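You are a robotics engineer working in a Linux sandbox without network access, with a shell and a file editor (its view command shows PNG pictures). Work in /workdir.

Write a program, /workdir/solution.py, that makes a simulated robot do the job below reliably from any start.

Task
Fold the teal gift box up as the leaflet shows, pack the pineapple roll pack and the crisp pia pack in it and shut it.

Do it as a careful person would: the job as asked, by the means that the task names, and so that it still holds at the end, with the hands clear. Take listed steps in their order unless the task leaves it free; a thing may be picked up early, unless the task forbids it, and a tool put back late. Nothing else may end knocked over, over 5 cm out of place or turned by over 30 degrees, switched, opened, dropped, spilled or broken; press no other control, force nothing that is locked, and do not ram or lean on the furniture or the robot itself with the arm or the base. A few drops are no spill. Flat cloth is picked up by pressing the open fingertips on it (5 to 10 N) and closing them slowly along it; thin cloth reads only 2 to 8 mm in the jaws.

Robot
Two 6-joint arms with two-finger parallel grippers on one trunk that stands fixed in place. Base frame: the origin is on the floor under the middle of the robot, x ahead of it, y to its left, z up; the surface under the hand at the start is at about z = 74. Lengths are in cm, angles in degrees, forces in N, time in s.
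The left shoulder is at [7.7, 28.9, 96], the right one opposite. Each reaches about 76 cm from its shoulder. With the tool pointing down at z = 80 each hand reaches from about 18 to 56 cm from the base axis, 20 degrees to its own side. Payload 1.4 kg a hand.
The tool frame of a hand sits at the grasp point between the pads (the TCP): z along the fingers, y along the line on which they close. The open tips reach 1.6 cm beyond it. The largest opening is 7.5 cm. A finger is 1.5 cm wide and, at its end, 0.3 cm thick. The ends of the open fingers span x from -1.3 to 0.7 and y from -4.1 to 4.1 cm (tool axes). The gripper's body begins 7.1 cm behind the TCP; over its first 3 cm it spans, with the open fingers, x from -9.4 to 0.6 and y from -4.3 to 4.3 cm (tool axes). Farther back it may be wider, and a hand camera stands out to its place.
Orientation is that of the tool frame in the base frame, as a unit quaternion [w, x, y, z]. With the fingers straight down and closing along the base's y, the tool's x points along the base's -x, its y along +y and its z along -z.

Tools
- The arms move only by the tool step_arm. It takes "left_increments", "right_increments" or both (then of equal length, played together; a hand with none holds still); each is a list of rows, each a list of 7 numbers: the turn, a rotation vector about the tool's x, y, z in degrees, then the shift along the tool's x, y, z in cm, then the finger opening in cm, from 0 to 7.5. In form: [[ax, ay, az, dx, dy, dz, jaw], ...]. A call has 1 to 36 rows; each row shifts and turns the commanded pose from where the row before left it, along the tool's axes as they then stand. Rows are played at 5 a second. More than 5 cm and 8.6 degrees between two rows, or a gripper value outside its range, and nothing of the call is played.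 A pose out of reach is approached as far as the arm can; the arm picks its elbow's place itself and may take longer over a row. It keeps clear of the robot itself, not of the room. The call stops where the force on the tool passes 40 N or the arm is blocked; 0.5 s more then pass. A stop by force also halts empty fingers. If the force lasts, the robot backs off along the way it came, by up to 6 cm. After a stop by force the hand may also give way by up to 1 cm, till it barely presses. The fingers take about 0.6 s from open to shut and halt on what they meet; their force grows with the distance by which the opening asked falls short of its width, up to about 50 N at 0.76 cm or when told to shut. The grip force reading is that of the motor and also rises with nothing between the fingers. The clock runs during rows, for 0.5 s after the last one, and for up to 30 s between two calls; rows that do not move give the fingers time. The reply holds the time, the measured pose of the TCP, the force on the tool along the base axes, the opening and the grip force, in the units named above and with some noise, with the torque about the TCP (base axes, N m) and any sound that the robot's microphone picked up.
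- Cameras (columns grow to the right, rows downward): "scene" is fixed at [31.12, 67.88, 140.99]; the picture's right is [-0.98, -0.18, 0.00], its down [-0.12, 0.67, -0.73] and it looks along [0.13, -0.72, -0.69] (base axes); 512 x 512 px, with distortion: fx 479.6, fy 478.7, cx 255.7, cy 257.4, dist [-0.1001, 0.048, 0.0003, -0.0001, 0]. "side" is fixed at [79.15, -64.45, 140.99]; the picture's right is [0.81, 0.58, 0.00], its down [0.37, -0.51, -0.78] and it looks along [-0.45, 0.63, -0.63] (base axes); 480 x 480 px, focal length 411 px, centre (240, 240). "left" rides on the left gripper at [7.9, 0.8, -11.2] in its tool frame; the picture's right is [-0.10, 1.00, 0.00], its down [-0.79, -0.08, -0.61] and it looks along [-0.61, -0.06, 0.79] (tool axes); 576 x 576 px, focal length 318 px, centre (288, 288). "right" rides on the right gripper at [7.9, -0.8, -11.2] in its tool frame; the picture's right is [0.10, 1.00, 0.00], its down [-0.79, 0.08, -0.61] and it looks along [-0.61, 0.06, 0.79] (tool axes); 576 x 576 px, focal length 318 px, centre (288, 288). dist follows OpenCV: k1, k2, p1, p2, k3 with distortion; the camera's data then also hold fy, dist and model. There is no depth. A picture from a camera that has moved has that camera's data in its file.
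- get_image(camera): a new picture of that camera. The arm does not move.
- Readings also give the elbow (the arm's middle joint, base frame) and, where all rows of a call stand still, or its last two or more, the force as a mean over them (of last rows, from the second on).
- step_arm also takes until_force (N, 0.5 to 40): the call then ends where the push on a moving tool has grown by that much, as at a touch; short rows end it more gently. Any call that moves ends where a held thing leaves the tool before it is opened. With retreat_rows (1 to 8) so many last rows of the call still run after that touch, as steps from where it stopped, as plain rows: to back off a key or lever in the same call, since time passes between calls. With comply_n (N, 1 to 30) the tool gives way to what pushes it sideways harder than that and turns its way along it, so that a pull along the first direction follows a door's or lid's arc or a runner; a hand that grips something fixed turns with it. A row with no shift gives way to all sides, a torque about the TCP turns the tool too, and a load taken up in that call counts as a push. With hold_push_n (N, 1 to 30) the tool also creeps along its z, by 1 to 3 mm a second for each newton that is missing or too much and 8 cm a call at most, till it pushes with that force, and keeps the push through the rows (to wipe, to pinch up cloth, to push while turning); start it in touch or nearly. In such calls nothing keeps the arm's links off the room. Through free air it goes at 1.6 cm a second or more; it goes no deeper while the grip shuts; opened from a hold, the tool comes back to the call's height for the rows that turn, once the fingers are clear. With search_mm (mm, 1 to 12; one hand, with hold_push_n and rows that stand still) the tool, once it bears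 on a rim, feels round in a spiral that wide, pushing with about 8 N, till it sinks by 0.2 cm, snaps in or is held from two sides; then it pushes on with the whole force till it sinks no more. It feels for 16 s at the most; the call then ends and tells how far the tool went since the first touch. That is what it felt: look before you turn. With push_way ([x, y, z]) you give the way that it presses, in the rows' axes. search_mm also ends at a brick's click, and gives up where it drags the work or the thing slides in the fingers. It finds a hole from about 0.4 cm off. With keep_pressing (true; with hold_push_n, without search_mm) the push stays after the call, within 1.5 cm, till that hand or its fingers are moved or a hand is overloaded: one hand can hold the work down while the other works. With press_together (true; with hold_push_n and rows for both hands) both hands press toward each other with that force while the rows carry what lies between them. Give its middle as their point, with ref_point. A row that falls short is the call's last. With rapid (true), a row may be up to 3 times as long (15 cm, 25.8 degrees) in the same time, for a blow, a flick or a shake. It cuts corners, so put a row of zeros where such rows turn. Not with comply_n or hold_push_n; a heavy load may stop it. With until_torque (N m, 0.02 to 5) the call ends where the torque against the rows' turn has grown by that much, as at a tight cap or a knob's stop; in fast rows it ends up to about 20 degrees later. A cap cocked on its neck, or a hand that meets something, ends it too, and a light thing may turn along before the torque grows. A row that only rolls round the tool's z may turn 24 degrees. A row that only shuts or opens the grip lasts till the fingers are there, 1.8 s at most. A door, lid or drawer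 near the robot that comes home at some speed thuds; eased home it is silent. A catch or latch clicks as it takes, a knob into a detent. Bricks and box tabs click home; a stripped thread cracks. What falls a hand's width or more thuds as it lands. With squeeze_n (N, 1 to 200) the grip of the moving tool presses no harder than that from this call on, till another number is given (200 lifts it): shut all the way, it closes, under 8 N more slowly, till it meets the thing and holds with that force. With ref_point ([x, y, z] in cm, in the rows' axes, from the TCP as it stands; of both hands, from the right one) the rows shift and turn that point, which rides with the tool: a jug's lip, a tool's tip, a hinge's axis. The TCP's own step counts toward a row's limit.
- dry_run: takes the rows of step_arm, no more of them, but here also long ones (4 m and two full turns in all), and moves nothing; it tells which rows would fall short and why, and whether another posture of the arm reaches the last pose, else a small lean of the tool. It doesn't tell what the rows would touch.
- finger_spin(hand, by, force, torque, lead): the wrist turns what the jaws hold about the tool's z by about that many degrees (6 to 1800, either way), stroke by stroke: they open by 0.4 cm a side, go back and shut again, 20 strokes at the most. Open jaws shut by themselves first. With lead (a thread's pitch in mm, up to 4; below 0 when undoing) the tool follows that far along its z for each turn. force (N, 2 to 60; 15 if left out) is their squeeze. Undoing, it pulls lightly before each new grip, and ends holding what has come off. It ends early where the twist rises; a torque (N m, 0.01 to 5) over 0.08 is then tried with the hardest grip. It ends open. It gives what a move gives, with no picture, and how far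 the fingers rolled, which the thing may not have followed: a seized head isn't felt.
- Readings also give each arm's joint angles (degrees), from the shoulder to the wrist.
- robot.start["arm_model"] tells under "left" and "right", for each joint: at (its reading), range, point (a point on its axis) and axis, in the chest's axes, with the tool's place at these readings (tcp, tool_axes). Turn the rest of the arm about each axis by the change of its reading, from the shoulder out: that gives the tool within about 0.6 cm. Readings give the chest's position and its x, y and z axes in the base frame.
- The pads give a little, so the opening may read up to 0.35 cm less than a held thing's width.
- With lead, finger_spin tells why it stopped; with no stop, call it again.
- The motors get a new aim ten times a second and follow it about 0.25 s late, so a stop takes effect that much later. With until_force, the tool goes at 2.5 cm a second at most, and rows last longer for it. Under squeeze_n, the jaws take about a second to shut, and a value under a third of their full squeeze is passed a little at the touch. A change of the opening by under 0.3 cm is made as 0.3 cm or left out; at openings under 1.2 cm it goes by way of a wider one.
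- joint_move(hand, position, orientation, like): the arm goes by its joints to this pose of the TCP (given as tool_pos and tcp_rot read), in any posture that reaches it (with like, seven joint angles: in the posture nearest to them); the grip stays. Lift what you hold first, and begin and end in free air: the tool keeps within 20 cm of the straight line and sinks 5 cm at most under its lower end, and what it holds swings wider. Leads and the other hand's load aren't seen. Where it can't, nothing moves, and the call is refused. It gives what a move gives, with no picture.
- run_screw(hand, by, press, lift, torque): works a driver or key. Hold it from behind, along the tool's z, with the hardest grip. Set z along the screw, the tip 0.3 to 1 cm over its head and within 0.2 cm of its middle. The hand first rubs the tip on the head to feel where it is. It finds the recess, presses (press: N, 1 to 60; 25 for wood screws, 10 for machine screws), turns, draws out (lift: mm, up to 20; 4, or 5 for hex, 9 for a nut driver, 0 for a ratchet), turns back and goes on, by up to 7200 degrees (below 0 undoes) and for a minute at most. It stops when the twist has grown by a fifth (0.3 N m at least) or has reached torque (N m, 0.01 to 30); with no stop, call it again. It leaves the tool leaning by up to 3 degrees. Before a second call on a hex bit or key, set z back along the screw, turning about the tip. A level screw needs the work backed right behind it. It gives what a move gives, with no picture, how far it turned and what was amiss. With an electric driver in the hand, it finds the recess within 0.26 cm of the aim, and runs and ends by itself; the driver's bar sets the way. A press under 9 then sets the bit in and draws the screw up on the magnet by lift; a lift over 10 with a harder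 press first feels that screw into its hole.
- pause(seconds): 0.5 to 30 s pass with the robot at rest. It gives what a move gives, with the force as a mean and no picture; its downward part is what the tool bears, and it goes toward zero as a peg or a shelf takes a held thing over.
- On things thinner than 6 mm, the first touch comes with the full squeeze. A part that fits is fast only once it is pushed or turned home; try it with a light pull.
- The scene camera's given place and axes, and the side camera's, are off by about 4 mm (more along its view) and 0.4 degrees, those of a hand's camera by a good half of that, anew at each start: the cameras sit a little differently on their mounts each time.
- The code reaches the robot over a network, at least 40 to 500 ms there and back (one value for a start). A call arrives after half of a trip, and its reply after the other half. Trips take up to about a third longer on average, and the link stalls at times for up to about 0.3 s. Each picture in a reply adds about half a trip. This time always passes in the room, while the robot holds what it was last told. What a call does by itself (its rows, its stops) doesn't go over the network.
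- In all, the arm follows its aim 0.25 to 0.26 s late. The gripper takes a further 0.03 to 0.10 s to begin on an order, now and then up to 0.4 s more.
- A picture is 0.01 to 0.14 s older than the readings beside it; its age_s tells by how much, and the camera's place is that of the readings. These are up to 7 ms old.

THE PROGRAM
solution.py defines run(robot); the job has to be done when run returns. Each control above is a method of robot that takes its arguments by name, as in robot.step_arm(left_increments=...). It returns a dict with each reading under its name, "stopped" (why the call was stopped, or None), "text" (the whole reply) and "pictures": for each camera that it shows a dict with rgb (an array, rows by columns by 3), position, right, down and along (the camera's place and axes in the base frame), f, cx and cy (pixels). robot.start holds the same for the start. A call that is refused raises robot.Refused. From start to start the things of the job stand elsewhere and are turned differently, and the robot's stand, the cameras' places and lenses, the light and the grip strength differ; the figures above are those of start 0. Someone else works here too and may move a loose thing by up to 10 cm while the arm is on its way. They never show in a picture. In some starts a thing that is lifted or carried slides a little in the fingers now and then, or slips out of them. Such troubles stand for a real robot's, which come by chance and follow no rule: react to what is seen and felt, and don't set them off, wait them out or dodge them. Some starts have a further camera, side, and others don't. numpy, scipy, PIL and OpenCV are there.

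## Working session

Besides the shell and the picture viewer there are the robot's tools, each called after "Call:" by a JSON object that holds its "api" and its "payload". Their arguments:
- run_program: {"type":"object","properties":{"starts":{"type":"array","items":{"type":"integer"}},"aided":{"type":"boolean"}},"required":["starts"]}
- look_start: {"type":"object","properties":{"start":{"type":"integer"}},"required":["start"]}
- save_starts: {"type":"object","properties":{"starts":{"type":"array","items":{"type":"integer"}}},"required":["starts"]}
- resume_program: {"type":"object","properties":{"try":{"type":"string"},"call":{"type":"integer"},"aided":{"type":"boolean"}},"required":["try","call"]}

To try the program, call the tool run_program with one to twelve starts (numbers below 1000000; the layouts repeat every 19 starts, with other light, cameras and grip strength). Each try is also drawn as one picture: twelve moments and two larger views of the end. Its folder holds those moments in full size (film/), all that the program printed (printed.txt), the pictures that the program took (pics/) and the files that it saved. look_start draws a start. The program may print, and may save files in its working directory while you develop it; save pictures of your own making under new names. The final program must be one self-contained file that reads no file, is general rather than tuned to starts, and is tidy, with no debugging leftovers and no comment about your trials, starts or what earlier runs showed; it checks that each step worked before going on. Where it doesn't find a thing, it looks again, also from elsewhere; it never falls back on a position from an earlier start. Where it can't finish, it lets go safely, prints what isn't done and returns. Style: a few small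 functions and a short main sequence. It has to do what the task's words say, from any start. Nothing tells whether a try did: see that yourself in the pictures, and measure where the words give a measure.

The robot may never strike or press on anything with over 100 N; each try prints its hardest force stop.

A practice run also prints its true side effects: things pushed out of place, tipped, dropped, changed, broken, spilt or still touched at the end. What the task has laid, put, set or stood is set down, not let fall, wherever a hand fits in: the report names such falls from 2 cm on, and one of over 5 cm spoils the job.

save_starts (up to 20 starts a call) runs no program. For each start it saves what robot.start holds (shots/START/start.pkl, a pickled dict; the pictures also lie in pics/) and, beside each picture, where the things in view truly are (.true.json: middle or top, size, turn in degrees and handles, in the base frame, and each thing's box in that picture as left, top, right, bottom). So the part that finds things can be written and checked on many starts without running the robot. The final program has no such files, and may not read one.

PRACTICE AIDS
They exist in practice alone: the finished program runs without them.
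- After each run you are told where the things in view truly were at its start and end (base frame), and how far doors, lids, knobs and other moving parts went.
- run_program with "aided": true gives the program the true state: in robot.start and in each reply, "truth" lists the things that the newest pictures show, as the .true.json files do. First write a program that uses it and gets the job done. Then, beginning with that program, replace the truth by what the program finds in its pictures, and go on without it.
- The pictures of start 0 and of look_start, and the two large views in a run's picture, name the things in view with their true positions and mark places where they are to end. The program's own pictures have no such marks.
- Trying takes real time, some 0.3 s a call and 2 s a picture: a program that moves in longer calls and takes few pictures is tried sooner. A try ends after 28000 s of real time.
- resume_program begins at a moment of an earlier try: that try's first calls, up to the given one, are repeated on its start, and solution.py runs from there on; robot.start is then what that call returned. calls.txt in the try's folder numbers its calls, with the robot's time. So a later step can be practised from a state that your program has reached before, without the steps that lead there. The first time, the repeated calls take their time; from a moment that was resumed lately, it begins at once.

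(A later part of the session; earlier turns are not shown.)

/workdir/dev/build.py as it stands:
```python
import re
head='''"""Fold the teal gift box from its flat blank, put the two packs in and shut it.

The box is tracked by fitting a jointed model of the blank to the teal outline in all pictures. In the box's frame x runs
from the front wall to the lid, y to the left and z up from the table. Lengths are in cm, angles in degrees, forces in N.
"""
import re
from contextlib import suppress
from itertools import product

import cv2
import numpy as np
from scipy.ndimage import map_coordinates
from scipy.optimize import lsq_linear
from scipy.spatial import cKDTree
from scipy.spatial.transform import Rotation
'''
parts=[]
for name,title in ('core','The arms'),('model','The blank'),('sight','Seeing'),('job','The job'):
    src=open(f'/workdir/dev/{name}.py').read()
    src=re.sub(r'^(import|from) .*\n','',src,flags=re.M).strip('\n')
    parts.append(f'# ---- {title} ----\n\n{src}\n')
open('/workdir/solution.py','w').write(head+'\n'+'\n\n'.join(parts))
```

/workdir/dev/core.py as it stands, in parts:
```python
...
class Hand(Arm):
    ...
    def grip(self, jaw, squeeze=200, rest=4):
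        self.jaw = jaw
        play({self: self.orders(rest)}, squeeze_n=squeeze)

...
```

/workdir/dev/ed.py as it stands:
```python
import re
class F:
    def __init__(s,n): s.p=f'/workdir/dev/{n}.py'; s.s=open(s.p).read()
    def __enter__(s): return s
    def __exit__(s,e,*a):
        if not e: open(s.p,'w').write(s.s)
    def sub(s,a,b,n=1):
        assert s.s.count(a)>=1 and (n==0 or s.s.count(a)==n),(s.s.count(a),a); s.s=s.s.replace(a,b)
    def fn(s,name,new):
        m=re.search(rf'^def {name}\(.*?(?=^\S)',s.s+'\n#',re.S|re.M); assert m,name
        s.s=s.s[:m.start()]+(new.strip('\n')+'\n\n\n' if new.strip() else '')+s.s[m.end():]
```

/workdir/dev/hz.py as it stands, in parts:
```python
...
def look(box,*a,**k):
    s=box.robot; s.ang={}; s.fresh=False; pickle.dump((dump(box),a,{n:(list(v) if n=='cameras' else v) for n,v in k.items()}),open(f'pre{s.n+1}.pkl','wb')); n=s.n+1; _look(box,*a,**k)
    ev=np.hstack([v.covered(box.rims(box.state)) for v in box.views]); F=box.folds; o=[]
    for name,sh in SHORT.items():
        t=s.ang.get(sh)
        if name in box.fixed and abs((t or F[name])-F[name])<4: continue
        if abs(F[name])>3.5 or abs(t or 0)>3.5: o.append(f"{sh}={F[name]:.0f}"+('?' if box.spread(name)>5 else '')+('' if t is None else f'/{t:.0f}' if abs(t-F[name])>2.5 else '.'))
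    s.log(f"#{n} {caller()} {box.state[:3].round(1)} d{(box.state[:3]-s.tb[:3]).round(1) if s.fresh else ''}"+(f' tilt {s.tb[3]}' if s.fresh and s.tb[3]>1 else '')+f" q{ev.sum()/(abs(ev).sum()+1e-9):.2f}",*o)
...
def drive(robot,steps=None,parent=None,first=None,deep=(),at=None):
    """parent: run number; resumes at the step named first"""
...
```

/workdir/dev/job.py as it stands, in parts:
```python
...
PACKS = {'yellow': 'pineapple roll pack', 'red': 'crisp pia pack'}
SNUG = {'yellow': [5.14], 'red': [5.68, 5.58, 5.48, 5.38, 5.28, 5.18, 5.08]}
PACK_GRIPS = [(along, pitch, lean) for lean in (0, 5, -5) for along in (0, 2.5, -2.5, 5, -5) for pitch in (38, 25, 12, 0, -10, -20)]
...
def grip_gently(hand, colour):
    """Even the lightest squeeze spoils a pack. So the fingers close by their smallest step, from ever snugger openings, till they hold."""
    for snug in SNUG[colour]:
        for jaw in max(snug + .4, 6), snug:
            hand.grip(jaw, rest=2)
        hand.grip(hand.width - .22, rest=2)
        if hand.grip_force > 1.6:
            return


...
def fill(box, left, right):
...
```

```bash
cd /workdir; cat dev/model.py dev/sight.py
```

```text
from core import *

CARD = .3


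def mirrored(half):
    return half + [(x, -y) for x, y in half[::-1]]


def blank_panels():
    """Each panel of the flat blank: its parent, its crease (a point and an axis) and its outline."""
    ear = [(6.15, 8), (6.15, 13.4), (10, 13.4), (11.55, 10.7), (11.65, 8)]
    panels = {
        'base': (None, (0, 0), EX, mirrored([(-5.85, 8.25), (5.85, 8.25)])),
        'front': ('base', (-5.85, 0), EY, mirrored([(-10.85, .3), (-11.3, .9), (-11.85, 1), (-11.85, 8), (-5.85, 8)])),
        'back': ('base', (5.85, 0), -EY, mirrored([(5.85, 8), (11.95, 8)])),
        'lid': ('back', (11.95, 0), -EY, mirrored([(11.95, 7.2), (23.4, 7.2)])),
        'tuck': ('lid', (23.4, 0), -EY, mirrored([(23.4, 6.7), (26.8, 6.7), (27.9, 6.4), (28.55, 5.6), (28.8, 4.7)]))}
    for side, sign in ('left', 1), ('right', -1):
        for name, parent, outline in (
                ('front ear', 'front', [(-x, y) for x, y in ear[::-1]]),
                ('back ear', 'back', ear),
                ('wing', 'lid', [(12, 7.2), (12.6, 8.8), (13.5, 10), (15, 11.3), (16.8, 12.35), (20.6, 12.35), (22.7, 7.2)]),
                ('outer', 'base', [(-5.85, 8.25), (-5.85, 14.35), (5.85, 14.35), (5.85, 8.25)]),
                ('top', f'{side} outer', [(-5.6, 14.35), (-5.6, 15.1), (5.6, 15.1), (5.6, 14.35)]),
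                ('inner', f'{side} top', [(-5.4, 15.1), (-5.25, 20.9), (5.25, 20.9), (5.4, 15.1)])):
            outline = [(x, sign * y) for x, y in outline][::sign]
            panels[f'{side} {name}'] = (parent, outline[0], sign * EX, outline)
    return panels


PANELS = blank_panels()


def panel_pose(name, folds):
    """Where a panel of the flat blank goes in the box's frame when the creases stand at these angles."""
    parent, point, axis, _ = PANELS[name]
    if parent is None:
        return np.eye(4)
    pivot, rotation = np.array([*point, CARD / 2]), turn(axis, folds.get(name, 0))
    return panel_pose(parent, folds) @ frame(rotation, pivot - rotation @ pivot)
from itertools import product
from model import *
from scipy.ndimage import map_coordinates
from scipy.spatial import cKDTree

FOLDS = list(PANELS)[1:]
FINGER = np.array([(.55, 4.49, -1), (.55, 4.03, 1.55), (.55, 3.76, 1.6), (-.3, 3.74, 1.6), (-2, 3.74, -.3)])
PACK_CORNERS = np.mgrid[-5:6:10, -2.6:3:5.2, 0:2:1.8].reshape(3, -1).T
PACK_MOVES = [(0, 0, 12), (.5, 0, 0), (0, .5, 0), (0, .55, 12), (0, -.55, 12)]  # along, across, turn
SLIDE = {'x': 1.2, 'y': 1.2, 'yaw': 4}
SHRINK = 3


def twist(numbers):
    return frame(turn(numbers[3:6], 1), numbers[:3])


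def place(x, y, yaw):
    return frame(turn(EZ, yaw), (x, y, TABLE))


def along_outline(corners, spacing):
    """Evenly spaced points of a line through the corners, and the way that it runs at each."""
    points, ways = [], []
    for a, b in zip(corners, corners[1:]):
        count = int(np.linalg.norm(b - a) / spacing) + 1
        points += [a + (b - a) * (i + .5) / count for i in range(count)]
        ways += count * [(b - a) / np.linalg.norm(b - a)]
    return np.array(points), np.array(ways)


RIMS = [along_outline(np.array([(x, y, CARD / 2) for x, y in outline + outline[:1]]), .7) for *_, outline in PANELS.values()]
RIM, RIM_WAY = map(np.vstack, zip(*RIMS))
RIM_PANEL = np.repeat(np.arange(len(RIMS)), [len(points) for points, _ in RIMS])


def box_rims(box, folds):
    """The points along all panels' rims, with the rims' ways and the panels' normals there."""
    poses = np.array([box @ panel_pose(name, folds) for name in PANELS])[RIM_PANEL]
    points, ways = (np.einsum('nij,nj->ni', poses[:, :3, :3], vectors) for vectors in (RIM, RIM_WAY))
    return points + poses[:, :3, 3], ways, poses[:, :3, 2]


def sample(image, pixels):
    return map_coordinates(image, [pixels[..., 1], pixels[..., 0]], order=1, output=float)


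def square_to(ways):
    return ways[:, ::-1] * [1, -1] / (np.linalg.norm(ways, axis=1, keepdims=True) + 1e-9)


class View:
    """A picture with its camera."""

    def __init__(self, camera, picture):
        self.camera, self.lens = camera, picture
        axes = np.array([picture['right'], picture['down'], picture['along']]).T
        self.given = self.pose = frame(Rotation.from_matrix(axes).as_matrix(), picture['position'])
        self.red, self.green, self.blue = cv2.GaussianBlur(picture['rgb'].astype(np.float32), (0, 0), .7).transpose(2, 0, 1) + 8

    def project(self, points, pose=None):
        """Pixels and depths of points."""
        pose, lens = self.pose if pose is None else pose, self.lens
        local = (points - pose[:3, 3]) @ pose[:3, :3]
        rays = local[..., :2] / np.maximum(local[..., 2:], .5)
        if 'dist' in lens:
            radius = np.minimum((rays ** 2).sum(-1, keepdims=True), 1)
            rays = rays * (1 + lens['dist'][0] * radius + lens['dist'][1] * radius ** 2)
        return rays * (lens['f'], lens.get('fy', lens['f'])) + (lens['cx'] - .5, lens['cy'] - .5), local[..., 2]

    def sort_pixels(self, hiding):
        """Tell card (1) from what lies beside it (-1); the dark hands, and what is round the hiding points, are neither (0)."""
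        teal = (self.green > 1.43 * self.red) & (self.blue < 1.3 * self.green)
        teal = cv2.morphologyEx(teal.astype(np.uint8), cv2.MORPH_OPEN, np.ones((3, 3)))
        self.clear = (np.maximum(self.red, self.green) > 78).astype(np.uint8)
        for pixel, depth in zip(*self.project(hiding)):
            if depth > 7:
                cv2.circle(self.clear, pixel.astype(int), int(5.5 * self.lens['f'] / depth), 0, -1)
        self.evidence = np.where(teal, 1, -1. * self.clear).astype(np.float32)
        self.coarse = cv2.resize(self.evidence, None, fx=1 / SHRINK, fy=1 / SHRINK, interpolation=cv2.INTER_AREA)
        self.trace_edges(teal)

    def trace_edges(self, teal):
        """Where the card ends against something other than the robot, finer than a pixel."""
        contours = [line[:, 0] for line in cv2.findContours(teal, cv2.RETR_LIST, cv2.CHAIN_APPROX_NONE)[0] if len(line) > 30]
        points = np.vstack(contours + [np.zeros((1, 2))])
        normals = square_to(np.vstack([np.roll(line, 3, 0) - np.roll(line, -3, 0) for line in contours] + [np.zeros((1, 2))]))
        across = points[:, None] + normals[:, None] * np.arange(-3, 7.1, .5)[:, None]
        red, green = sample(self.red, across) + 1e-6, sample(self.green, across)
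        tint = green - red * (green[:, 14:].sum(1) / red[:, 14:].sum(1))[:, None]
        share = np.clip(tint[:, 1:14] / np.maximum(tint[:, :2].mean(1, keepdims=True), 1), 0, 1)
        keep = (sample(self.clear, across[:, 17]) > .5) & (tint[:, :2].mean(1) > .25 * green[:, :2].mean(1))
        self.edges = np.c_[points + normals * (share.sum(1, keepdims=True) / 2 - 2.75), normals][keep]

    def faces(self, rims, pose=None):
        """Pixels and depths of the rims of those faces of the card that are turned to the camera."""
        points, _, normals = rims
        eye = (self.pose if pose is None else pose)[:3, 3]
        side = np.sign(((eye - points) * normals).sum(1, keepdims=True))
        return *self.project(points + side * normals * CARD / 2, pose), side

    def paint(self, pixels, shrink=1):
        mask = np.zeros((self.coarse if shrink > 1 else self.evidence).shape, np.uint8)
        corners = (((pixels + .5) / shrink - .5) * 8).astype(np.int32)
        for number in range(len(PANELS)):
            cv2.fillPoly(mask, [corners[RIM_PANEL == number]], 1, shift=3)
        return mask

    def covered(self, rims):
        """The evidence that a box of this shape covers, in square cm."""
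        pixels, depths, _ = self.faces(rims)
        return self.coarse[self.paint(pixels, SHRINK) > 0] * (SHRINK * np.abs(depths).mean() / self.lens['f']) ** 2

    def silhouette(self, rims):
        """The rim points that lie on the box's outline in the picture: numbers, pixels, outward normals and depths."""
        pixels, depths, side = self.faces(rims)
        normals = side * square_to(self.faces((rims[0] + .01 * rims[1], *rims[1:]))[0] - pixels)
        mask, size = self.paint(pixels), np.array(self.evidence.shape[::-1])
        covered = sample(mask, pixels[:, None] + normals[:, None] * np.array([-3, -1.5, 2.5, 5, 8])[:, None]) > .5
        shown = (covered == [1, 1, 0, 0, 0]).all(1) & (depths > 5) & ((pixels > 8) & (pixels < size - 8)).all(1)
        return np.flatnonzero(shown), pixels[shown], normals[shown], depths[shown]

    def match(self, rims, reach):
        """Pair points of the box's outline with the nearest edges that run alike."""
        numbers, pixels, normals, depths = self.silhouette(rims)
        scale = np.array([1, 1, 1.5 * reach, 1.5 * reach])
        distances, nearest = cKDTree(self.edges * scale).query(np.c_[pixels, normals] * scale)
        near = distances < reach
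        return numbers[near], self.edges[nearest[near], :2], normals[near], np.hypot(1, .12 * self.lens['f'] / depths[near])


def finger_mount(views, mount):
    """Correct a hand camera's place on the gripper by where it sees the open fingers."""
    light = np.log(np.percentile([view.green for view in views], 70, axis=0))
    points, ways = along_outline(FINGER, .15)
    points, ways = np.r_[points, points * (1, -1, 1)], np.r_[ways, ways * (-1, 1, -1)]
    normals = square_to(views[0].project(points + .01 * ways, mount)[0] - views[0].project(points, mount)[0])
    grid = np.mgrid[-5:6, -5:6, -5:6].reshape(3, -1).T
    for step in .12, .03:
        pixels = views[0].project(points - step * grid[:, None], mount)[0]
        contrast = np.minimum(sample(light, pixels - 1.5 * normals) - sample(light, pixels + 1.5 * normals), .7)
        mount = frame(origin=step * grid[contrast.sum(1).argmax()]) @ mount
    return mount


class Box:
    """What is known of the box's place and creases and of the cameras' errors: a mean and its covariance."""
    ARM_ERROR = [1, .5, .6, 4, 2, 2.5, 1.8, .5, .4] + 3 * [.13] + 3 * [.22]
    STAND_ERROR = 3 * [.5] + 3 * [.45] + 3 * [0] + 3 * [.04] + 3 * [.03]

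    def __init__(self, robot, hands):
        self.robot, self.hands = robot, {hand.side: hand for hand in hands}
        self.cameras = list(robot.start['pictures'])
        self.mounts = {side: np.linalg.inv(hand.reading) @ View(side, robot.start['pictures'][side]).given for side, hand in self.hands.items()}
        self.given_mounts = dict(self.mounts)
        self.names = ['x', 'y', 'yaw', *FOLDS, *[(camera, i) for camera in self.cameras for i in range(15)]]
        self.prior = np.hstack([np.zeros(3 + len(FOLDS))] + [self.ARM_ERROR if camera in self.hands else self.STAND_ERROR for camera in self.cameras])
        self.state, self.covariance = np.zeros(len(self.names)), np.diag(self.prior ** 2)
        self.views, self.fixed, self.filled = [], set(), False

    def __getitem__(self, name):
        return self.state[self.names.index(name)]

    def spread(self, name):
        i = self.names.index(name)
        return np.sqrt(self.covariance[i, i])

    def doubt(self, name, spread, expected=None):
        """Forget what was seen of a number, which is now thought to be about as expected."""
        i = self.names.index(name)
        self.covariance[i] = self.covariance[:, i] = 0
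        self.covariance[i, i] = spread ** 2
        self.state[i] = self.state[i] if expected is None else expected

    def fix(self, folds):
        """These creases are locked from now on."""
        self.fixed |= set(folds)
        for name, angle in folds.items():
            self.doubt(name, 0, angle)

    @property
    def pose(self):
        return place(*self.state[:3])

    @property
    def folds(self):
        return dict(zip(FOLDS, self.state[3:]))

    def height(self, name):
        """How high the middle of a panel stands over the table."""
        return apply(panel_pose(name, self.folds), (*np.mean(PANELS[name][3], 0), CARD / 2))[2]

    def holds(self, pose):
        """Whether a place lies over the box's base."""
        return (np.abs(np.linalg.inv(self.pose) @ pose)[:2, 3] < (6, 8)).all()

    def rims(self, state):
        return box_rims(place(*state[:3]), dict(zip(FOLDS, state[3:])))

    def camera_pose(self, view, state):
        error, slop = np.split(state[self.names.index((view.camera, 0)):][:15], [9])
        if view.camera in self.hands:
            return self.hands[view.camera].true_pose(view.joints, error) @ self.mounts[view.camera] @ twist(slop)
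        return view.given @ twist(error) @ twist(slop)

    def view(self, camera, picture=None):
        view = View(camera, picture or self.robot.get_image(camera=camera)['pictures'][camera])
        if camera in self.hands:
            hand = self.hands[camera]
            view.joints = hand.invert(view.given @ np.linalg.inv(self.given_mounts[camera]), hand.joints)[0]
        strain = 4 if camera in self.hands and self.hands[camera].push.any() else 1
        for i in range(9, 15):
            self.doubt((camera, i), strain * self.prior[self.names.index((camera, i))], 0)
        view.pose = self.camera_pose(view, self.state)
        contents = [apply(self.pose, (0, 0, 2))] if self.filled else []
        view.sort_pixels(np.vstack([hand.links() for side, hand in self.hands.items() if side != camera] + contents))
        return view

    def search(self, views, reach, sweep):
        """Try places and turns of the box all about, and take the one that covers the most card."""
        for view in views:
            view.pose = self.camera_pose(view, self.state)
        inner = box_rims(np.eye(4), self.folds)[0]
        inner = np.vstack([.7 * inner[RIM_PANEL == i] + .3 * inner[RIM_PANEL == i].mean(0) for i in range(len(PANELS))])[::5]
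        for step, reach, sweep in (2.5, reach, sweep), (.8, 3, 12):
            shifts = np.mgrid[-reach:reach + .1:step, -reach:reach + .1:step, 0:1].reshape(3, -1).T
            turns, scores = np.arange(-sweep, sweep + 1, 4 * step), []
            for yaw in turns:
                points = apply(place(*self.state[:3] + (0, 0, yaw)), inner) + shifts[:, None]
                scores.append(sum(sample(view.coarse, view.project(points)[0] / SHRINK).sum(1) for view in views))
            best_turn, best_shift = np.unravel_index(np.argmax(scores), np.shape(scores))
            self.state[:3] += (*shifts[best_shift, :2], turns[best_turn])

    def scan(self, views):
        """A rough fit by area, one doubtful number after the other."""
        spreads = np.sqrt(np.diag(self.covariance))
        doubtful = [i for i in np.argsort(-spreads) if i < 3 + len(FOLDS) and spreads[i] > (.5 if i < 2 else 2 if i == 2 else 5)]

        def merit(state):
            rims = self.rims(state)
            return sum(view.covered(rims).sum() for view in views) - (((state - self.state)[doubtful] / spreads[doubtful]) ** 2).sum() / 2

        state = self.state.copy()
        for steps in np.linspace(-3, 3, 9), np.linspace(-1.2, 1.2, 7), np.linspace(-.4, .4, 5):
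            for i in doubtful:
                state = max(state + np.outer(steps * spreads[i], np.eye(len(state))[i]), key=merit)
        return state

    def offsets(self, views, matches, state):
        """How far each matched point of the outline lies outside its edge, in units of the edge's noise."""
        rims = self.rims(state)
        return np.hstack([((view.faces([part[numbers] for part in rims], self.camera_pose(view, state))[0] - edges) * normals).sum(1) / noise
                          for view, (numbers, edges, normals, noise) in zip(views, matches)])

    def fit(self, views, reaches=(16, 10, 6, 4, 3)):
        """Weigh the pictures' edges against what was known before."""
        live = np.flatnonzero(np.diag(self.covariance) > 0)
        known, state = np.linalg.inv(self.covariance[np.ix_(live, live)]), self.scan(views)
        for reach in reaches:
            rims = self.rims(state)
            for view in views:
                view.pose = self.camera_pose(view, state)
            matches = [view.match(rims, reach) for view in views]
            offsets = self.offsets(views, matches, state)
            slope = np.array([self.offsets(views, matches, state + .01 * unit) - offsets for unit in np.eye(len(state))[live]]).T / .01
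            change = np.zeros(len(live))
            for _ in range(6):
                weighted = slope.T * .25 / (1 + ((offsets + slope @ change) / (reach / 5)) ** 2)
                information = weighted @ slope + known
                change = -np.linalg.solve(information, weighted @ offsets + known @ (state - self.state)[live])
            state[live] += change
        self.state, self.covariance[np.ix_(live, live)] = state, np.linalg.inv(information)

    def cover(self, state):
        rims = self.rims(state)
        return sum(view.covered(rims).sum() for view in self.views)

    def best_cover(self, **choices):
        """Try all these angles of some creases. Gives the most card that the box covers, and the angles at which it does."""
        trials = [dict(zip(choices, angles)) for angles in product(*choices.values())]
        covers = [self.cover([*self.state[:3], *{**self.folds, **trial}.values()]) for trial in trials]
        return max(covers), trials[np.argmax(covers)]

    def fits(self):
        """Whether the box covers card, and little else, in the last pictures."""
        evidence = np.hstack([view.covered(self.rims(self.state)) for view in self.views])
        return evidence.sum() > max(.7 * np.abs(evidence).sum(), 60)

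    def photograph(self, cameras=None):
        self.views = [self.view(camera) for camera in cameras or self.cameras]

    def look(self, expected=None, loose=1., creep=2., reaches=(16, 10, 6, 4, 3), cameras=None):
        """Measure the box anew. It may have slid, its creases may have crept, and some should now be as expected."""
        self.photograph(cameras)
        expected = expected or {}
        for name in set(FOLDS) - self.fixed:
            self.doubt(name, 15 if name in expected else creep, expected.get(name))
        for name, spread in SLIDE.items() if loose else ():
            self.doubt(name, loose * spread, expected.get(name))
        before = self.state.copy(), self.covariance.copy()
        self.fit(self.views, reaches)
        if not self.fits():
            near = self.state, self.covariance
            self.state, self.covariance = before
            self.search(self.views, 12.5, 40)
            for name, spread in SLIDE.items():
                self.doubt(name, spread)
            self.fit(self.views, reaches)
            if self.cover(self.state) < self.cover(near[0]) + 20:
                self.state, self.covariance = near

    def measure(self, name, most=125):
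        """Check the angle of a flap that may stand before other card, by the bare brown of its cut edge."""
        points, ways = along_outline(np.array([(x, y, CARD / 2) for x, y in PANELS[name][3]]), .4)
        across = points[:, None] + np.cross(ways, EZ)[:, None] * np.array([.8, .3, .15, 0, -.15, -.3])[:, None]

        def brown(view, angle):
            pixels = view.project(apply(self.pose @ panel_pose(name, {**self.folds, name: angle}), across))[0]
            tint = sample(view.red, pixels) / np.maximum(sample(view.green, pixels), 1)
            return np.clip(tint[:, 1:].max(1) - tint[:, 0] - .06, 0, .2) @ (sample(view.evidence, pixels[:, 0]) > .5)

        def merit(angle):
            rims = box_rims(self.pose, {**self.folds, name: angle})
            return sum(brown(view, angle) + .3 * view.covered(rims).sum() for view in self.views)

        best = max(range(-25, most, 3), key=merit)
        if abs(best - self[name]) > 10:
            self.doubt(name, 3, best)

    def calibrate_hands(self, final=False):
        """Hand what is known of the arms' errors over to them."""
        for side, hand in self.hands.items():
            hand.error = np.array([self[side, i] for i in range(9)])
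            hand.goal = hand.true_pose(hand.aim)
            for i in range(9 * final):
                self.doubt((side, i), 0)


def pack_evidence(view, colour):
    """Where a picture shows a pack of this colour (1), card that may hide it (a little under 0), or something else (-1)."""
    warm, purple = view.red / view.green, view.red * view.blue / view.green ** 2
    shown = (purple < .75) & (warm > .92) if colour == 'yellow' else (purple > 1.3) & (warm > 1.3)
    shown = cv2.medianBlur(shown.astype(np.uint8), 3)
    evidence = np.minimum(view.evidence, -.4 * view.evidence)
    for contour in cv2.findContours(shown, cv2.RETR_EXTERNAL, cv2.CHAIN_APPROX_SIMPLE)[0]:
        cv2.fillConvexPoly(evidence, cv2.convexHull(contour), 1)
    return evidence


def pack_cover(views, evidences, pose):
    """The evidence that a pack at this pose covers, in square cm; near views count for more."""
    covered = []
    for view, evidence in zip(views, evidences):
        pixels, depths = view.project(apply(pose, PACK_CORNERS))
        mask = cv2.fillConvexPoly(np.zeros(evidence.shape, np.uint8), cv2.convexHull((8 * pixels).astype(np.int32)), 1, shift=3)
        covered.append(evidence[mask > 0] * (depths.min() > 3) * 25 * depths.mean() / view.lens['f'] ** 2)
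    return np.hstack(covered)


def fit_pack(views, colour, pose, moves=PACK_MOVES, least=.6):
    """Shift and turn a pack's pose until it fits the pictures; None if they do not show it there."""
    evidences = [pack_evidence(view, colour) for view in views]
    for step in 2, 1, .6, .3, .15, .07:
        for x, y, yaw in moves:
            trials = [pose @ twist(count * step * np.array([x, y, 0, 0, 0, yaw])) for count in (0, -1, 1, -2, 2, -3, 3)]
            pose = max(trials, key=lambda trial: pack_cover(views, evidences, trial).sum())
    covered = pack_cover(views, evidences, pose)
    return pose if covered.sum() > max(least * np.abs(covered).sum(), 6) else None


def find_pack(views, colour):
    """The pose of a pack that lies somewhere on the table, or None."""
    grid = np.mgrid[14:72:1., -62:63:1., TABLE + 1:TABLE + 2].transpose(1, 2, 3, 0)[:, :, 0]
    votes = sum(sample(np.maximum(pack_evidence(view, colour), -.3), view.project(grid)[0]) for view in views)
    x, y, _ = grid.reshape(-1, 3)[cv2.GaussianBlur(votes, (0, 0), 2).argmax()]
    return fit_pack(views, colour, place(x, y, 0), least=.45)
```

Call:
{"api": "resume_program", "payload": {"try": "150_start134", "call": 464, "aided": true}}

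```text
start 134: the program crashed; ended at 755 s after 0 calls; force stops 0; side effects: none; picture: runs/152_start134/film.png
truly, at the start (base frame, cm): teal gift box middle [39.1, 0.3, 74.1], turned -118.0 degrees; pineapple roll pack middle [50.3, 37.1, 74.9], turned -175.0 degrees; teal gift box inside top [39.4, 0.2, 74.3], turned -118.0 degrees; crisp pia pack middle [29.6, -30.7, 74.9], turned 137.0 degrees; teal gift box right wall top middle [32.1, -12.7, 74.1], turned to 0.0 degrees (shut 90.0, open 0.0); teal gift box right inner wall middle [30.6, -15.7, 74.1], turned to 0.0 degrees (shut 90.0, open 0.0); teal gift box right outer wall middle [33.7, -9.7, 74.1], turned to -0.0 degrees (shut 90.0, open 0.0); teal gift box right front ear middle [26.3, -4.9, 74.1], turned to -0.0 degrees (shut 90.0, open 0.0); teal gift box right back ear middle [41.9, -13.2, 74.1], turned to 0.0 degrees (shut 90.0, open 0.0); teal gift box front wall middle [31.2, 4.5, 74.1], turned to 0.0 degrees (shut 90.0, open 0.0); teal gift box back wall middle [47.0, -3.9, 74.1], turned to -0.0 degrees (shut 90.0, open 0.0); teal gift box right lid wing middle [50.4, -16.4, 74.1], turned to 0.0 degrees (shut 90.0, open 0.0); teal gift box lid middle [54.7, -8.0, 74.1], turned to -0.0 degrees (shut 90.0, open 0.0); teal gift box left outer wall middle [44.4, 10.4, 74.1], turned to -0.0 degrees (shut 90.0, open 0.0); teal gift box left front ear middle [36.3, 13.9, 74.1], turned to -0.0 degrees (shut 90.0, open 0.0); teal gift box left back ear middle [51.8, 5.6, 74.1], turned to 0.0 degrees (shut 90.0, open 0.0)
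truly, at the end (base frame, cm): teal gift box middle [41.2, 0.6, 74.1], turned -88.0 degrees; pineapple roll pack middle [37.7, 39.7, 74.9], turned 180.0 degrees; teal gift box inside top [41.6, 0.6, 74.3], turned -88.0 degrees; crisp pia pack middle [37.6, -39.6, 74.9], turned 180.0 degrees; teal gift box left lid wing middle [46.2, 10.2, 86.1], turned to 12.5 degrees (shut 90.0, open 0.0); teal gift box right lid wing middle [47.5, -8.6, 86.1], turned to -0.5 degrees (shut 90.0, open 0.0); teal gift box left wall top middle [40.9, 8.6, 80.3], turned to 86.4 degrees (shut 90.0, open 0.0); teal gift box right wall top middle [41.5, -7.4, 80.3], turned to 87.6 degrees (shut 90.0, open 0.0); teal gift box left outer wall middle [40.9, 9.0, 77.2], turned to 89.5 degrees (shut 90.0, open 0.0); teal gift box tuck flap middle [47.0, 0.9, 94.4], turned to -1.0 degrees (shut 90.0, open 0.0); teal gift box left inner wall middle [40.9, 8.3, 77.3], turned to 92.9 degrees (shut 90.0, open 0.0); teal gift box right outer wall middle [41.5, -7.7, 77.2], turned to 89.5 degrees (shut 90.0, open 0.0); teal gift box right inner wall middle [41.5, -7.0, 77.3], turned to 91.7 degrees (shut 90.0, open 0.0); teal gift box right back ear middle [44.8, -7.2, 77.1], turned to 89.5 degrees (shut 90.0, open 0.0); teal gift box lid middle [47.1, 0.9, 86.0], turned to 1.5 degrees (shut 90.0, open 0.0); teal gift box front wall middle [35.3, 0.4, 77.2], turned to 89.3 degrees (shut 90.0, open 0.0)
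truly, parts that move: teal gift box right wall top turns from 90 (shut) to 0 (open) degrees: 0 at the start, 0 to 87.6 on the way, 87.6 at the end; teal gift box right inner wall turns from 90 (shut) to 0 (open) degrees: 0 at the start, 0 to 91.7 on the way, 91.7 at the end; teal gift box right outer wall turns from 90 (shut) to 0 (open) degrees: -0 at the start, -0 to 89.5 on the way, 89.5 at the end; teal gift box right front ear turns from 90 (shut) to 0 (open) degrees: -0 at the start, -0 to -0 on the way, -0 at the end; teal gift box right back ear turns from 90 (shut) to 0 (open) degrees: 0 at the start, 0 to 89.5 on the way, 89.5 at the end; teal gift box front wall turns from 90 (shut) to 0 (open) degrees: 0 at the start, 0 to 89.3 on the way, 89.3 at the end; teal gift box back wall turns from 90 (shut) to 0 (open) degrees: -0 at the start, -0 to -0 on the way, -0 at the end; teal gift box right lid wing turns from 90 (shut) to 0 (open) degrees: 0 at the start, -0.5 to 0 on the way, -0.5 at the end
Traceback (most recent call last):
  File "solution.py", line 4, in run
    def run(robot): hz.drive(robot,[fill], parent='150', first='fill')
                    ~~~~~~~~^^^^^^^^^^^^^^^^^^^^^^^^^^^^^^^^^^^^^^^^^^
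  File "/workdir/dev/hz.py", line 81, in drive
    try: f(box,*box.hands.values())
         ~^^^^^^^^^^^^^^^^^^^^^^^^^
  File "/workdir/dev/job.py", line 549, in fill
    insist(box, f'put the {PACKS[colour]} in', packed, lambda box, *hands: put_pack(box, colour, level), left, right)
    ~~~~~~^^^^^^^^^^^^^^^^^^^^^^^^^^^^^^^^^^^^^^^^^^^^^^^^^^^^^^^^^^^^^^^^^^^^^^^^^^^^^^^^^^^^^^^^^^^^^^^^^^^^^^^^^^^
  File "/workdir/dev/job.py", line 86, in insist
    if done():
       ~~~~^^
  File "/workdir/dev/job.py", line 543, in packed
    pack = fit_pack(box.views, colour, moved(box.pose, z=level), least=.3)
  File "/workdir/dev/hz.py", line 61, in g
    p=f(views,colour,*a,**k); s=SPY[0]
  File "/workdir/dev/sight.py", line 366, in fit_pack
    pose = max(trials, key=lambda trial: pack_cover(views, evidences, trial).sum())
  File "/workdir/dev/sight.py", line 366, in <lambda>
    pose = max(trials, key=lambda trial: pack_cover(views, evidences, trial).sum())
                                         ~~~~~~~~~~^^^^^^^^^^^^^^^^^^^^^^^^^
  File "/workdir/dev/sight.py", line 357, in pack_cover
    return np.hstack(covered)
           ~~~~~~~~~^^^^^^^^^
ValueError: need at least one array to concatenate
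```

```bash
cd /workdir; cat > solution.py <<'EOF'
import sys; sys.path.insert(0,'/workdir/dev')
import hz
from job import *
def look_fill(box,l,r):
    box.look(); fill(box,l,r)
def run(robot): hz.drive(robot,[look_fill], parent='150', first='fill')
EOF
```

```text
(no output)
```

Call:
{"api": "resume_program", "payload": {"try": "150_start134", "call": 464, "aided": true}}

```text
start 134: the program ran to its end; ended at 857 s after 78 calls; force stops 0; side effects: none; picture: runs/153_start134/film.png
truly, at the start (base frame, cm): teal gift box middle [39.1, 0.3, 74.1], turned -118.0 degrees; pineapple roll pack middle [50.3, 37.1, 74.9], turned -175.0 degrees; teal gift box inside top [39.4, 0.2, 74.3], turned -118.0 degrees; crisp pia pack middle [29.6, -30.7, 74.9], turned 137.0 degrees; teal gift box right wall top middle [32.1, -12.7, 74.1], turned to 0.0 degrees (shut 90.0, open 0.0); teal gift box right inner wall middle [30.6, -15.7, 74.1], turned to 0.0 degrees (shut 90.0, open 0.0); teal gift box right outer wall middle [33.7, -9.7, 74.1], turned to -0.0 degrees (shut 90.0, open 0.0); teal gift box right front ear middle [26.3, -4.9, 74.1], turned to -0.0 degrees (shut 90.0, open 0.0); teal gift box right back ear middle [41.9, -13.2, 74.1], turned to 0.0 degrees (shut 90.0, open 0.0); teal gift box front wall middle [31.2, 4.5, 74.1], turned to 0.0 degrees (shut 90.0, open 0.0); teal gift box back wall middle [47.0, -3.9, 74.1], turned to -0.0 degrees (shut 90.0, open 0.0); teal gift box right lid wing middle [50.4, -16.4, 74.1], turned to 0.0 degrees (shut 90.0, open 0.0); teal gift box lid middle [54.7, -8.0, 74.1], turned to -0.0 degrees (shut 90.0, open 0.0); teal gift box left outer wall middle [44.4, 10.4, 74.1], turned to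 -0.0 degrees (shut 90.0, open 0.0); teal gift box left front ear middle [36.3, 13.9, 74.1], turned to -0.0 degrees (shut 90.0, open 0.0); teal gift box left back ear middle [51.8, 5.6, 74.1], turned to 0.0 degrees (shut 90.0, open 0.0)
truly, at the end (base frame, cm): teal gift box middle [42.5, 0.7, 74.1], turned -87.0 degrees; pineapple roll pack middle [43.2, 1.0, 75.2], turned -177.0 degrees; teal gift box inside top [42.9, 0.7, 74.3], turned -87.0 degrees; crisp pia pack middle [43.2, 0.4, 77.0], turned -178.0 degrees; teal gift box left lid wing middle [47.5, 10.3, 86.1], turned to 12.5 degrees (shut 90.0, open 0.0); teal gift box right lid wing middle [48.9, -8.5, 86.1], turned to -0.5 degrees (shut 90.0, open 0.0); teal gift box left wall top middle [42.1, 8.7, 80.3], turned to 86.4 degrees (shut 90.0, open 0.0); teal gift box right wall top middle [42.9, -7.4, 80.3], turned to 87.6 degrees (shut 90.0, open 0.0); teal gift box left outer wall middle [42.1, 9.0, 77.2], turned to 89.5 degrees (shut 90.0, open 0.0); teal gift box left inner wall middle [42.1, 8.3, 77.3], turned to 92.9 degrees (shut 90.0, open 0.0); teal gift box tuck flap middle [48.4, 0.9, 94.4], turned to -1.0 degrees (shut 90.0, open 0.0); teal gift box right outer wall middle [42.9, -7.7, 77.2], turned to 89.5 degrees (shut 90.0, open 0.0); teal gift box right inner wall middle [42.9, -7.0, 77.3], turned to 91.7 degrees (shut 90.0, open 0.0); teal gift box lid middle [48.4, 0.9, 86.0], turned to 1.1 degrees (shut 90.0, open 0.0); teal gift box front wall middle [36.6, 0.4, 77.2], turned to 89.3 degrees (shut 90.0, open 0.0); teal gift box back wall middle [48.4, 0.9, 77.2], turned to 89.5 degrees (shut 90.0, open 0.0)
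truly, parts that move: teal gift box right wall top turns from 90 (shut) to 0 (open) degrees: 0 at the start, 0 to 87.6 on the way, 87.6 at the end; teal gift box right inner wall turns from 90 (shut) to 0 (open) degrees: 0 at the start, 0 to 91.7 on the way, 91.7 at the end; teal gift box right outer wall turns from 90 (shut) to 0 (open) degrees: -0 at the start, -0 to 89.5 on the way, 89.5 at the end; teal gift box right front ear turns from 90 (shut) to 0 (open) degrees: -0 at the start, -0 to 89.5 on the way, 89.5 at the end; teal gift box right back ear turns from 90 (shut) to 0 (open) degrees: 0 at the start, 0 to 89.5 on the way, 89.5 at the end; teal gift box front wall turns from 90 (shut) to 0 (open) degrees: 0 at the start, 0 to 89.3 on the way, 89.3 at the end; teal gift box back wall turns from 90 (shut) to 0 (open) degrees: -0 at the start, -0 to 89.5 on the way, 89.5 at the end; teal gift box right lid wing turns from 90 (shut) to 0 (open) degrees: 0 at the start, -0.5 to 0 on the way, -0.5 at the end
```

```bash
cd /workdir; grep -n "grip_gently" runs/153_start134/log.txt | cut -c1-150; dev/py dev/build.py; cp solution.py dev/merged_154.py; wc solution.py; dev/py -m pyflakes solution.py 2>&1 | head; grep -n "#" solution.py | head -30
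```

```text
10:  478 768.1 take_pack>grip_gently:142 L at [-1.9 39.4  0.5] err [0.1 0.2 0. ] w 5.95/0.1 F [0. 0. 2.] gap 0.8
11:  479 774.1 take_pack>grip_gently:142 L at [-1.9 39.4  0.5] err [0.1 0.1 0. ] w 5.17/0.2 F [0. 1. 3.] gap 0.8
12:  480 775.5 take_pack>grip_gently:143 L at [-1.9 39.4  0.5] err [0.1 0.2 0.1] w 4.80/1.3 F [-1.  0.  2.] gap 0.8
35:  509 813.9 take_pack>grip_gently:142 R at [ -6.1 -40.4   0.6] err [ 0.1 -0.3  0.1] w 6.10/0.0 F [-0. -0.  2.] gap 1.0
36:  510 815.1 take_pack>grip_gently:142 R at [ -6.  -40.5   0.6] err [ 0.2 -0.3  0.2] w 5.70/0.1 F [ 0. -0.  2.] gap 1.1
37:  511 816.2 take_pack>grip_gently:143 R at [ -6.  -40.5   0.6] err [ 0.2 -0.3  0.2] w 5.41/0.1 F [0. 1. 1.] gap 1.1
38:  512 817.4 take_pack>grip_gently:142 R at [ -6.  -40.5   0.6] err [ 0.2 -0.3  0.2] w 6.00/0.1 F [-1.  1.  2.] gap 1.1
39:  513 818.7 take_pack>grip_gently:142 R at [ -6.  -40.5   0.6] err [ 0.2 -0.3  0.2] w 5.60/0.1 F [ 0. -0.  1.] gap 1.1
40:  514 819.9 take_pack>grip_gently:143 R at [ -6.  -40.4   0.6] err [ 0.2 -0.3  0.2] w 5.30/0.0 F [0. 1. 2.] gap 1.1
41:  515 821.2 take_pack>grip_gently:142 R at [ -6.  -40.5   0.6] err [ 0.2 -0.3  0.2] w 6.00/0.0 F [-1. -0.  1.] gap 1.1
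42:  516 822.6 take_pack>grip_gently:142 R at [ -6.  -40.4   0.6] err [ 0.2 -0.3  0.2] w 5.50/0.1 F [1. 0. 2.] gap 1.1
43:  517 823.7 take_pack>grip_gently:143 R at [ -6.  -40.5   0.6] err [ 0.2 -0.3  0.2] w 5.22/0.7 F [0. 1. 2.] gap 1.1
44:  518 825.1 take_pack>grip_gently:142 R at [ -6.  -40.4   0.6] err [ 0.2 -0.3  0.2] w 6.02/0.1 F [-0.  1.  1.] gap 1.1
45:  519 826.4 take_pack>grip_gently:142 R at [ -6.  -40.5   0.6] err [ 0.2 -0.3  0.2] w 5.41/0.1 F [-1. -1.  2.] gap 1.1
46:  520 827.6 take_pack>grip_gently:143 R at [ -6.  -40.4   0.6] err [ 0.2 -0.3  0.2] w 5.15/1.6 F [0. 1. 3.] gap 1.1
47:  521 829.0 take_pack>grip_gently:142 R at [ -6.  -40.4   0.6] err [ 0.2 -0.3  0.2] w 6.05/0.0 F [-0.  1.  1.] gap 1.1
48:  522 830.1 take_pack>grip_gently:142 R at [ -6.  -40.5   0.6] err [ 0.2 -0.3  0.2] w 5.25/0.1 F [-0.  0.  2.] gap 1.1
49:  523 831.3 take_pack>grip_gently:143 R at [ -6.  -40.5   0.6] err [ 0.2 -0.3  0.2] w 5.07/5.9 F [-0.  0.  3.] gap 1.1
 1455  8629 69161 solution.py
python3.13: No module named pyflakes
17:# ---- The arms ----
26:BULK = np.array([(7.9, 0, -11.2, 19.4), (0, 0, 0, 20.8)]  # points of the hand, each with the least x that clears the trunk
291:# ---- The blank ----
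334:# ---- Seeing ----
339:PACK_MOVES = [(0, 0, 12), (.5, 0, 0), (0, .5, 0), (0, .55, 12), (0, -.55, 12)]  # along, across, turn
709:# ---- The job ----
717:EAR_WAYS = {  # x, y, z, heading, pitch, lean
722:SIDE_RISE = [  # y, z, lean, opening, inward force, upward force
730:WING_WAY = [  # x, y, heading, lean
```

```bash
cd /workdir; dev/py - <<'EOF'
import sys; sys.path.insert(0,'/workdir/dev')
from ed import *
with F('job') as f:
    f.sub("'red': [5.68, 5.58, 5.48, 5.38, 5.28, 5.18, 5.08]}", "'red': np.arange(5.68, 5.1, -.08)}")
    f.sub("""        hand.grip(hand.width - .22, rest=2)
        if hand.grip_force > 1.6:""", """        hand.grip(hand.width - .22)
        if hand.grip_force > 1.2:""")
EOF
cat > solution.py <<'EOF'
import sys; sys.path.insert(0,'/workdir/dev')
import hz, job
from job import *
def look_fill(box,l,r):
    job.SNUG['red']=[5.68,5.6,5.5]
    box.look(); fill(box,l,r)
def run(robot): hz.drive(robot,[look_fill], parent='150', first='fill')
EOF
```

```text
(no output)
```

Call:
{"api": "resume_program", "payload": {"try": "150_start134", "call": 464, "aided": true}}

```text
start 134: the program ran to its end; ended at 960 s after 154 calls; force stops 0; side effects: none; picture: runs/154_start134/film.png
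truly, at the start (base frame, cm): teal gift box middle [39.1, 0.3, 74.1], turned -118.0 degrees; pineapple roll pack middle [50.3, 37.1, 74.9], turned -175.0 degrees; teal gift box inside top [39.4, 0.2, 74.3], turned -118.0 degrees; crisp pia pack middle [29.6, -30.7, 74.9], turned 137.0 degrees; teal gift box right wall top middle [32.1, -12.7, 74.1], turned to 0.0 degrees (shut 90.0, open 0.0); teal gift box right inner wall middle [30.6, -15.7, 74.1], turned to 0.0 degrees (shut 90.0, open 0.0); teal gift box right outer wall middle [33.7, -9.7, 74.1], turned to -0.0 degrees (shut 90.0, open 0.0); teal gift box right front ear middle [26.3, -4.9, 74.1], turned to -0.0 degrees (shut 90.0, open 0.0); teal gift box right back ear middle [41.9, -13.2, 74.1], turned to 0.0 degrees (shut 90.0, open 0.0); teal gift box front wall middle [31.2, 4.5, 74.1], turned to 0.0 degrees (shut 90.0, open 0.0); teal gift box back wall middle [47.0, -3.9, 74.1], turned to -0.0 degrees (shut 90.0, open 0.0); teal gift box right lid wing middle [50.4, -16.4, 74.1], turned to 0.0 degrees (shut 90.0, open 0.0); teal gift box lid middle [54.7, -8.0, 74.1], turned to -0.0 degrees (shut 90.0, open 0.0); teal gift box left outer wall middle [44.4, 10.4, 74.1], turned to -0.0 degrees (shut 90.0, open 0.0); teal gift box left front ear middle [36.3, 13.9, 74.1], turned to -0.0 degrees (shut 90.0, open 0.0); teal gift box left back ear middle [51.8, 5.6, 74.1], turned to 0.0 degrees (shut 90.0, open 0.0)
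truly, at the end (base frame, cm): teal gift box middle [41.9, 0.6, 74.1], turned -88.0 degrees; pineapple roll pack middle [42.6, 1.1, 75.2], turned -178.0 degrees; teal gift box inside top [42.3, 0.6, 74.3], turned -88.0 degrees; crisp pia pack middle [40.0, -34.4, 74.9], turned -174.0 degrees; teal gift box left lid wing middle [46.9, 10.2, 86.1], turned to 12.5 degrees (shut 90.0, open 0.0); teal gift box right lid wing middle [48.1, -8.6, 86.1], turned to -0.5 degrees (shut 90.0, open 0.0); teal gift box left wall top middle [41.6, 8.6, 80.3], turned to 86.4 degrees (shut 90.0, open 0.0); teal gift box right wall top middle [42.2, -7.4, 80.3], turned to 87.6 degrees (shut 90.0, open 0.0); teal gift box left outer wall middle [41.6, 9.0, 77.2], turned to 89.5 degrees (shut 90.0, open 0.0); teal gift box right front ear middle [38.9, -7.5, 77.1], turned to 89.5 degrees (shut 90.0, open 0.0); teal gift box tuck flap middle [47.7, 0.8, 94.4], turned to -1.0 degrees (shut 90.0, open 0.0); teal gift box left inner wall middle [41.6, 8.3, 77.3], turned to 92.9 degrees (shut 90.0, open 0.0); teal gift box right outer wall middle [42.2, -7.7, 77.2], turned to 89.5 degrees (shut 90.0, open 0.0); teal gift box right inner wall middle [42.2, -7.0, 77.3], turned to 91.7 degrees (shut 90.0, open 0.0); teal gift box lid middle [47.8, 0.8, 86.0], turned to 1.3 degrees (shut 90.0, open 0.0); teal gift box front wall middle [35.9, 0.4, 77.2], turned to 89.3 degrees (shut 90.0, open 0.0)
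truly, parts that move: teal gift box right wall top turns from 90 (shut) to 0 (open) degrees: 0 at the start, 0 to 87.6 on the way, 87.6 at the end; teal gift box right inner wall turns from 90 (shut) to 0 (open) degrees: 0 at the start, 0 to 91.7 on the way, 91.7 at the end; teal gift box right outer wall turns from 90 (shut) to 0 (open) degrees: -0 at the start, -0 to 89.5 on the way, 89.5 at the end; teal gift box right front ear turns from 90 (shut) to 0 (open) degrees: -0 at the start, -0 to 89.5 on the way, 89.5 at the end; teal gift box right back ear turns from 90 (shut) to 0 (open) degrees: 0 at the start, 0 to 89.5 on the way, 89.5 at the end; teal gift box front wall turns from 90 (shut) to 0 (open) degrees: 0 at the start, 0 to 89.3 on the way, 89.3 at the end; teal gift box back wall turns from 90 (shut) to 0 (open) degrees: -0 at the start, -0 to 89.5 on the way, 89.5 at the end; teal gift box right lid wing turns from 90 (shut) to 0 (open) degrees: 0 at the start, -0.5 to 0 on the way, -0.5 at the end
Trouble while trying to put the crisp pia pack in: the crisp pia pack has slipped out of the fingers
Trouble while trying to put the crisp pia pack in: the crisp pia pack has slipped out of the fingers
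Trouble while trying to put the crisp pia pack in: the crisp pia pack has slipped out of the fingers
Trouble while trying to put the crisp pia pack in: the crisp pia pack has slipped out of the fingers
STOP in look_fill could not put the crisp pia pack in
```

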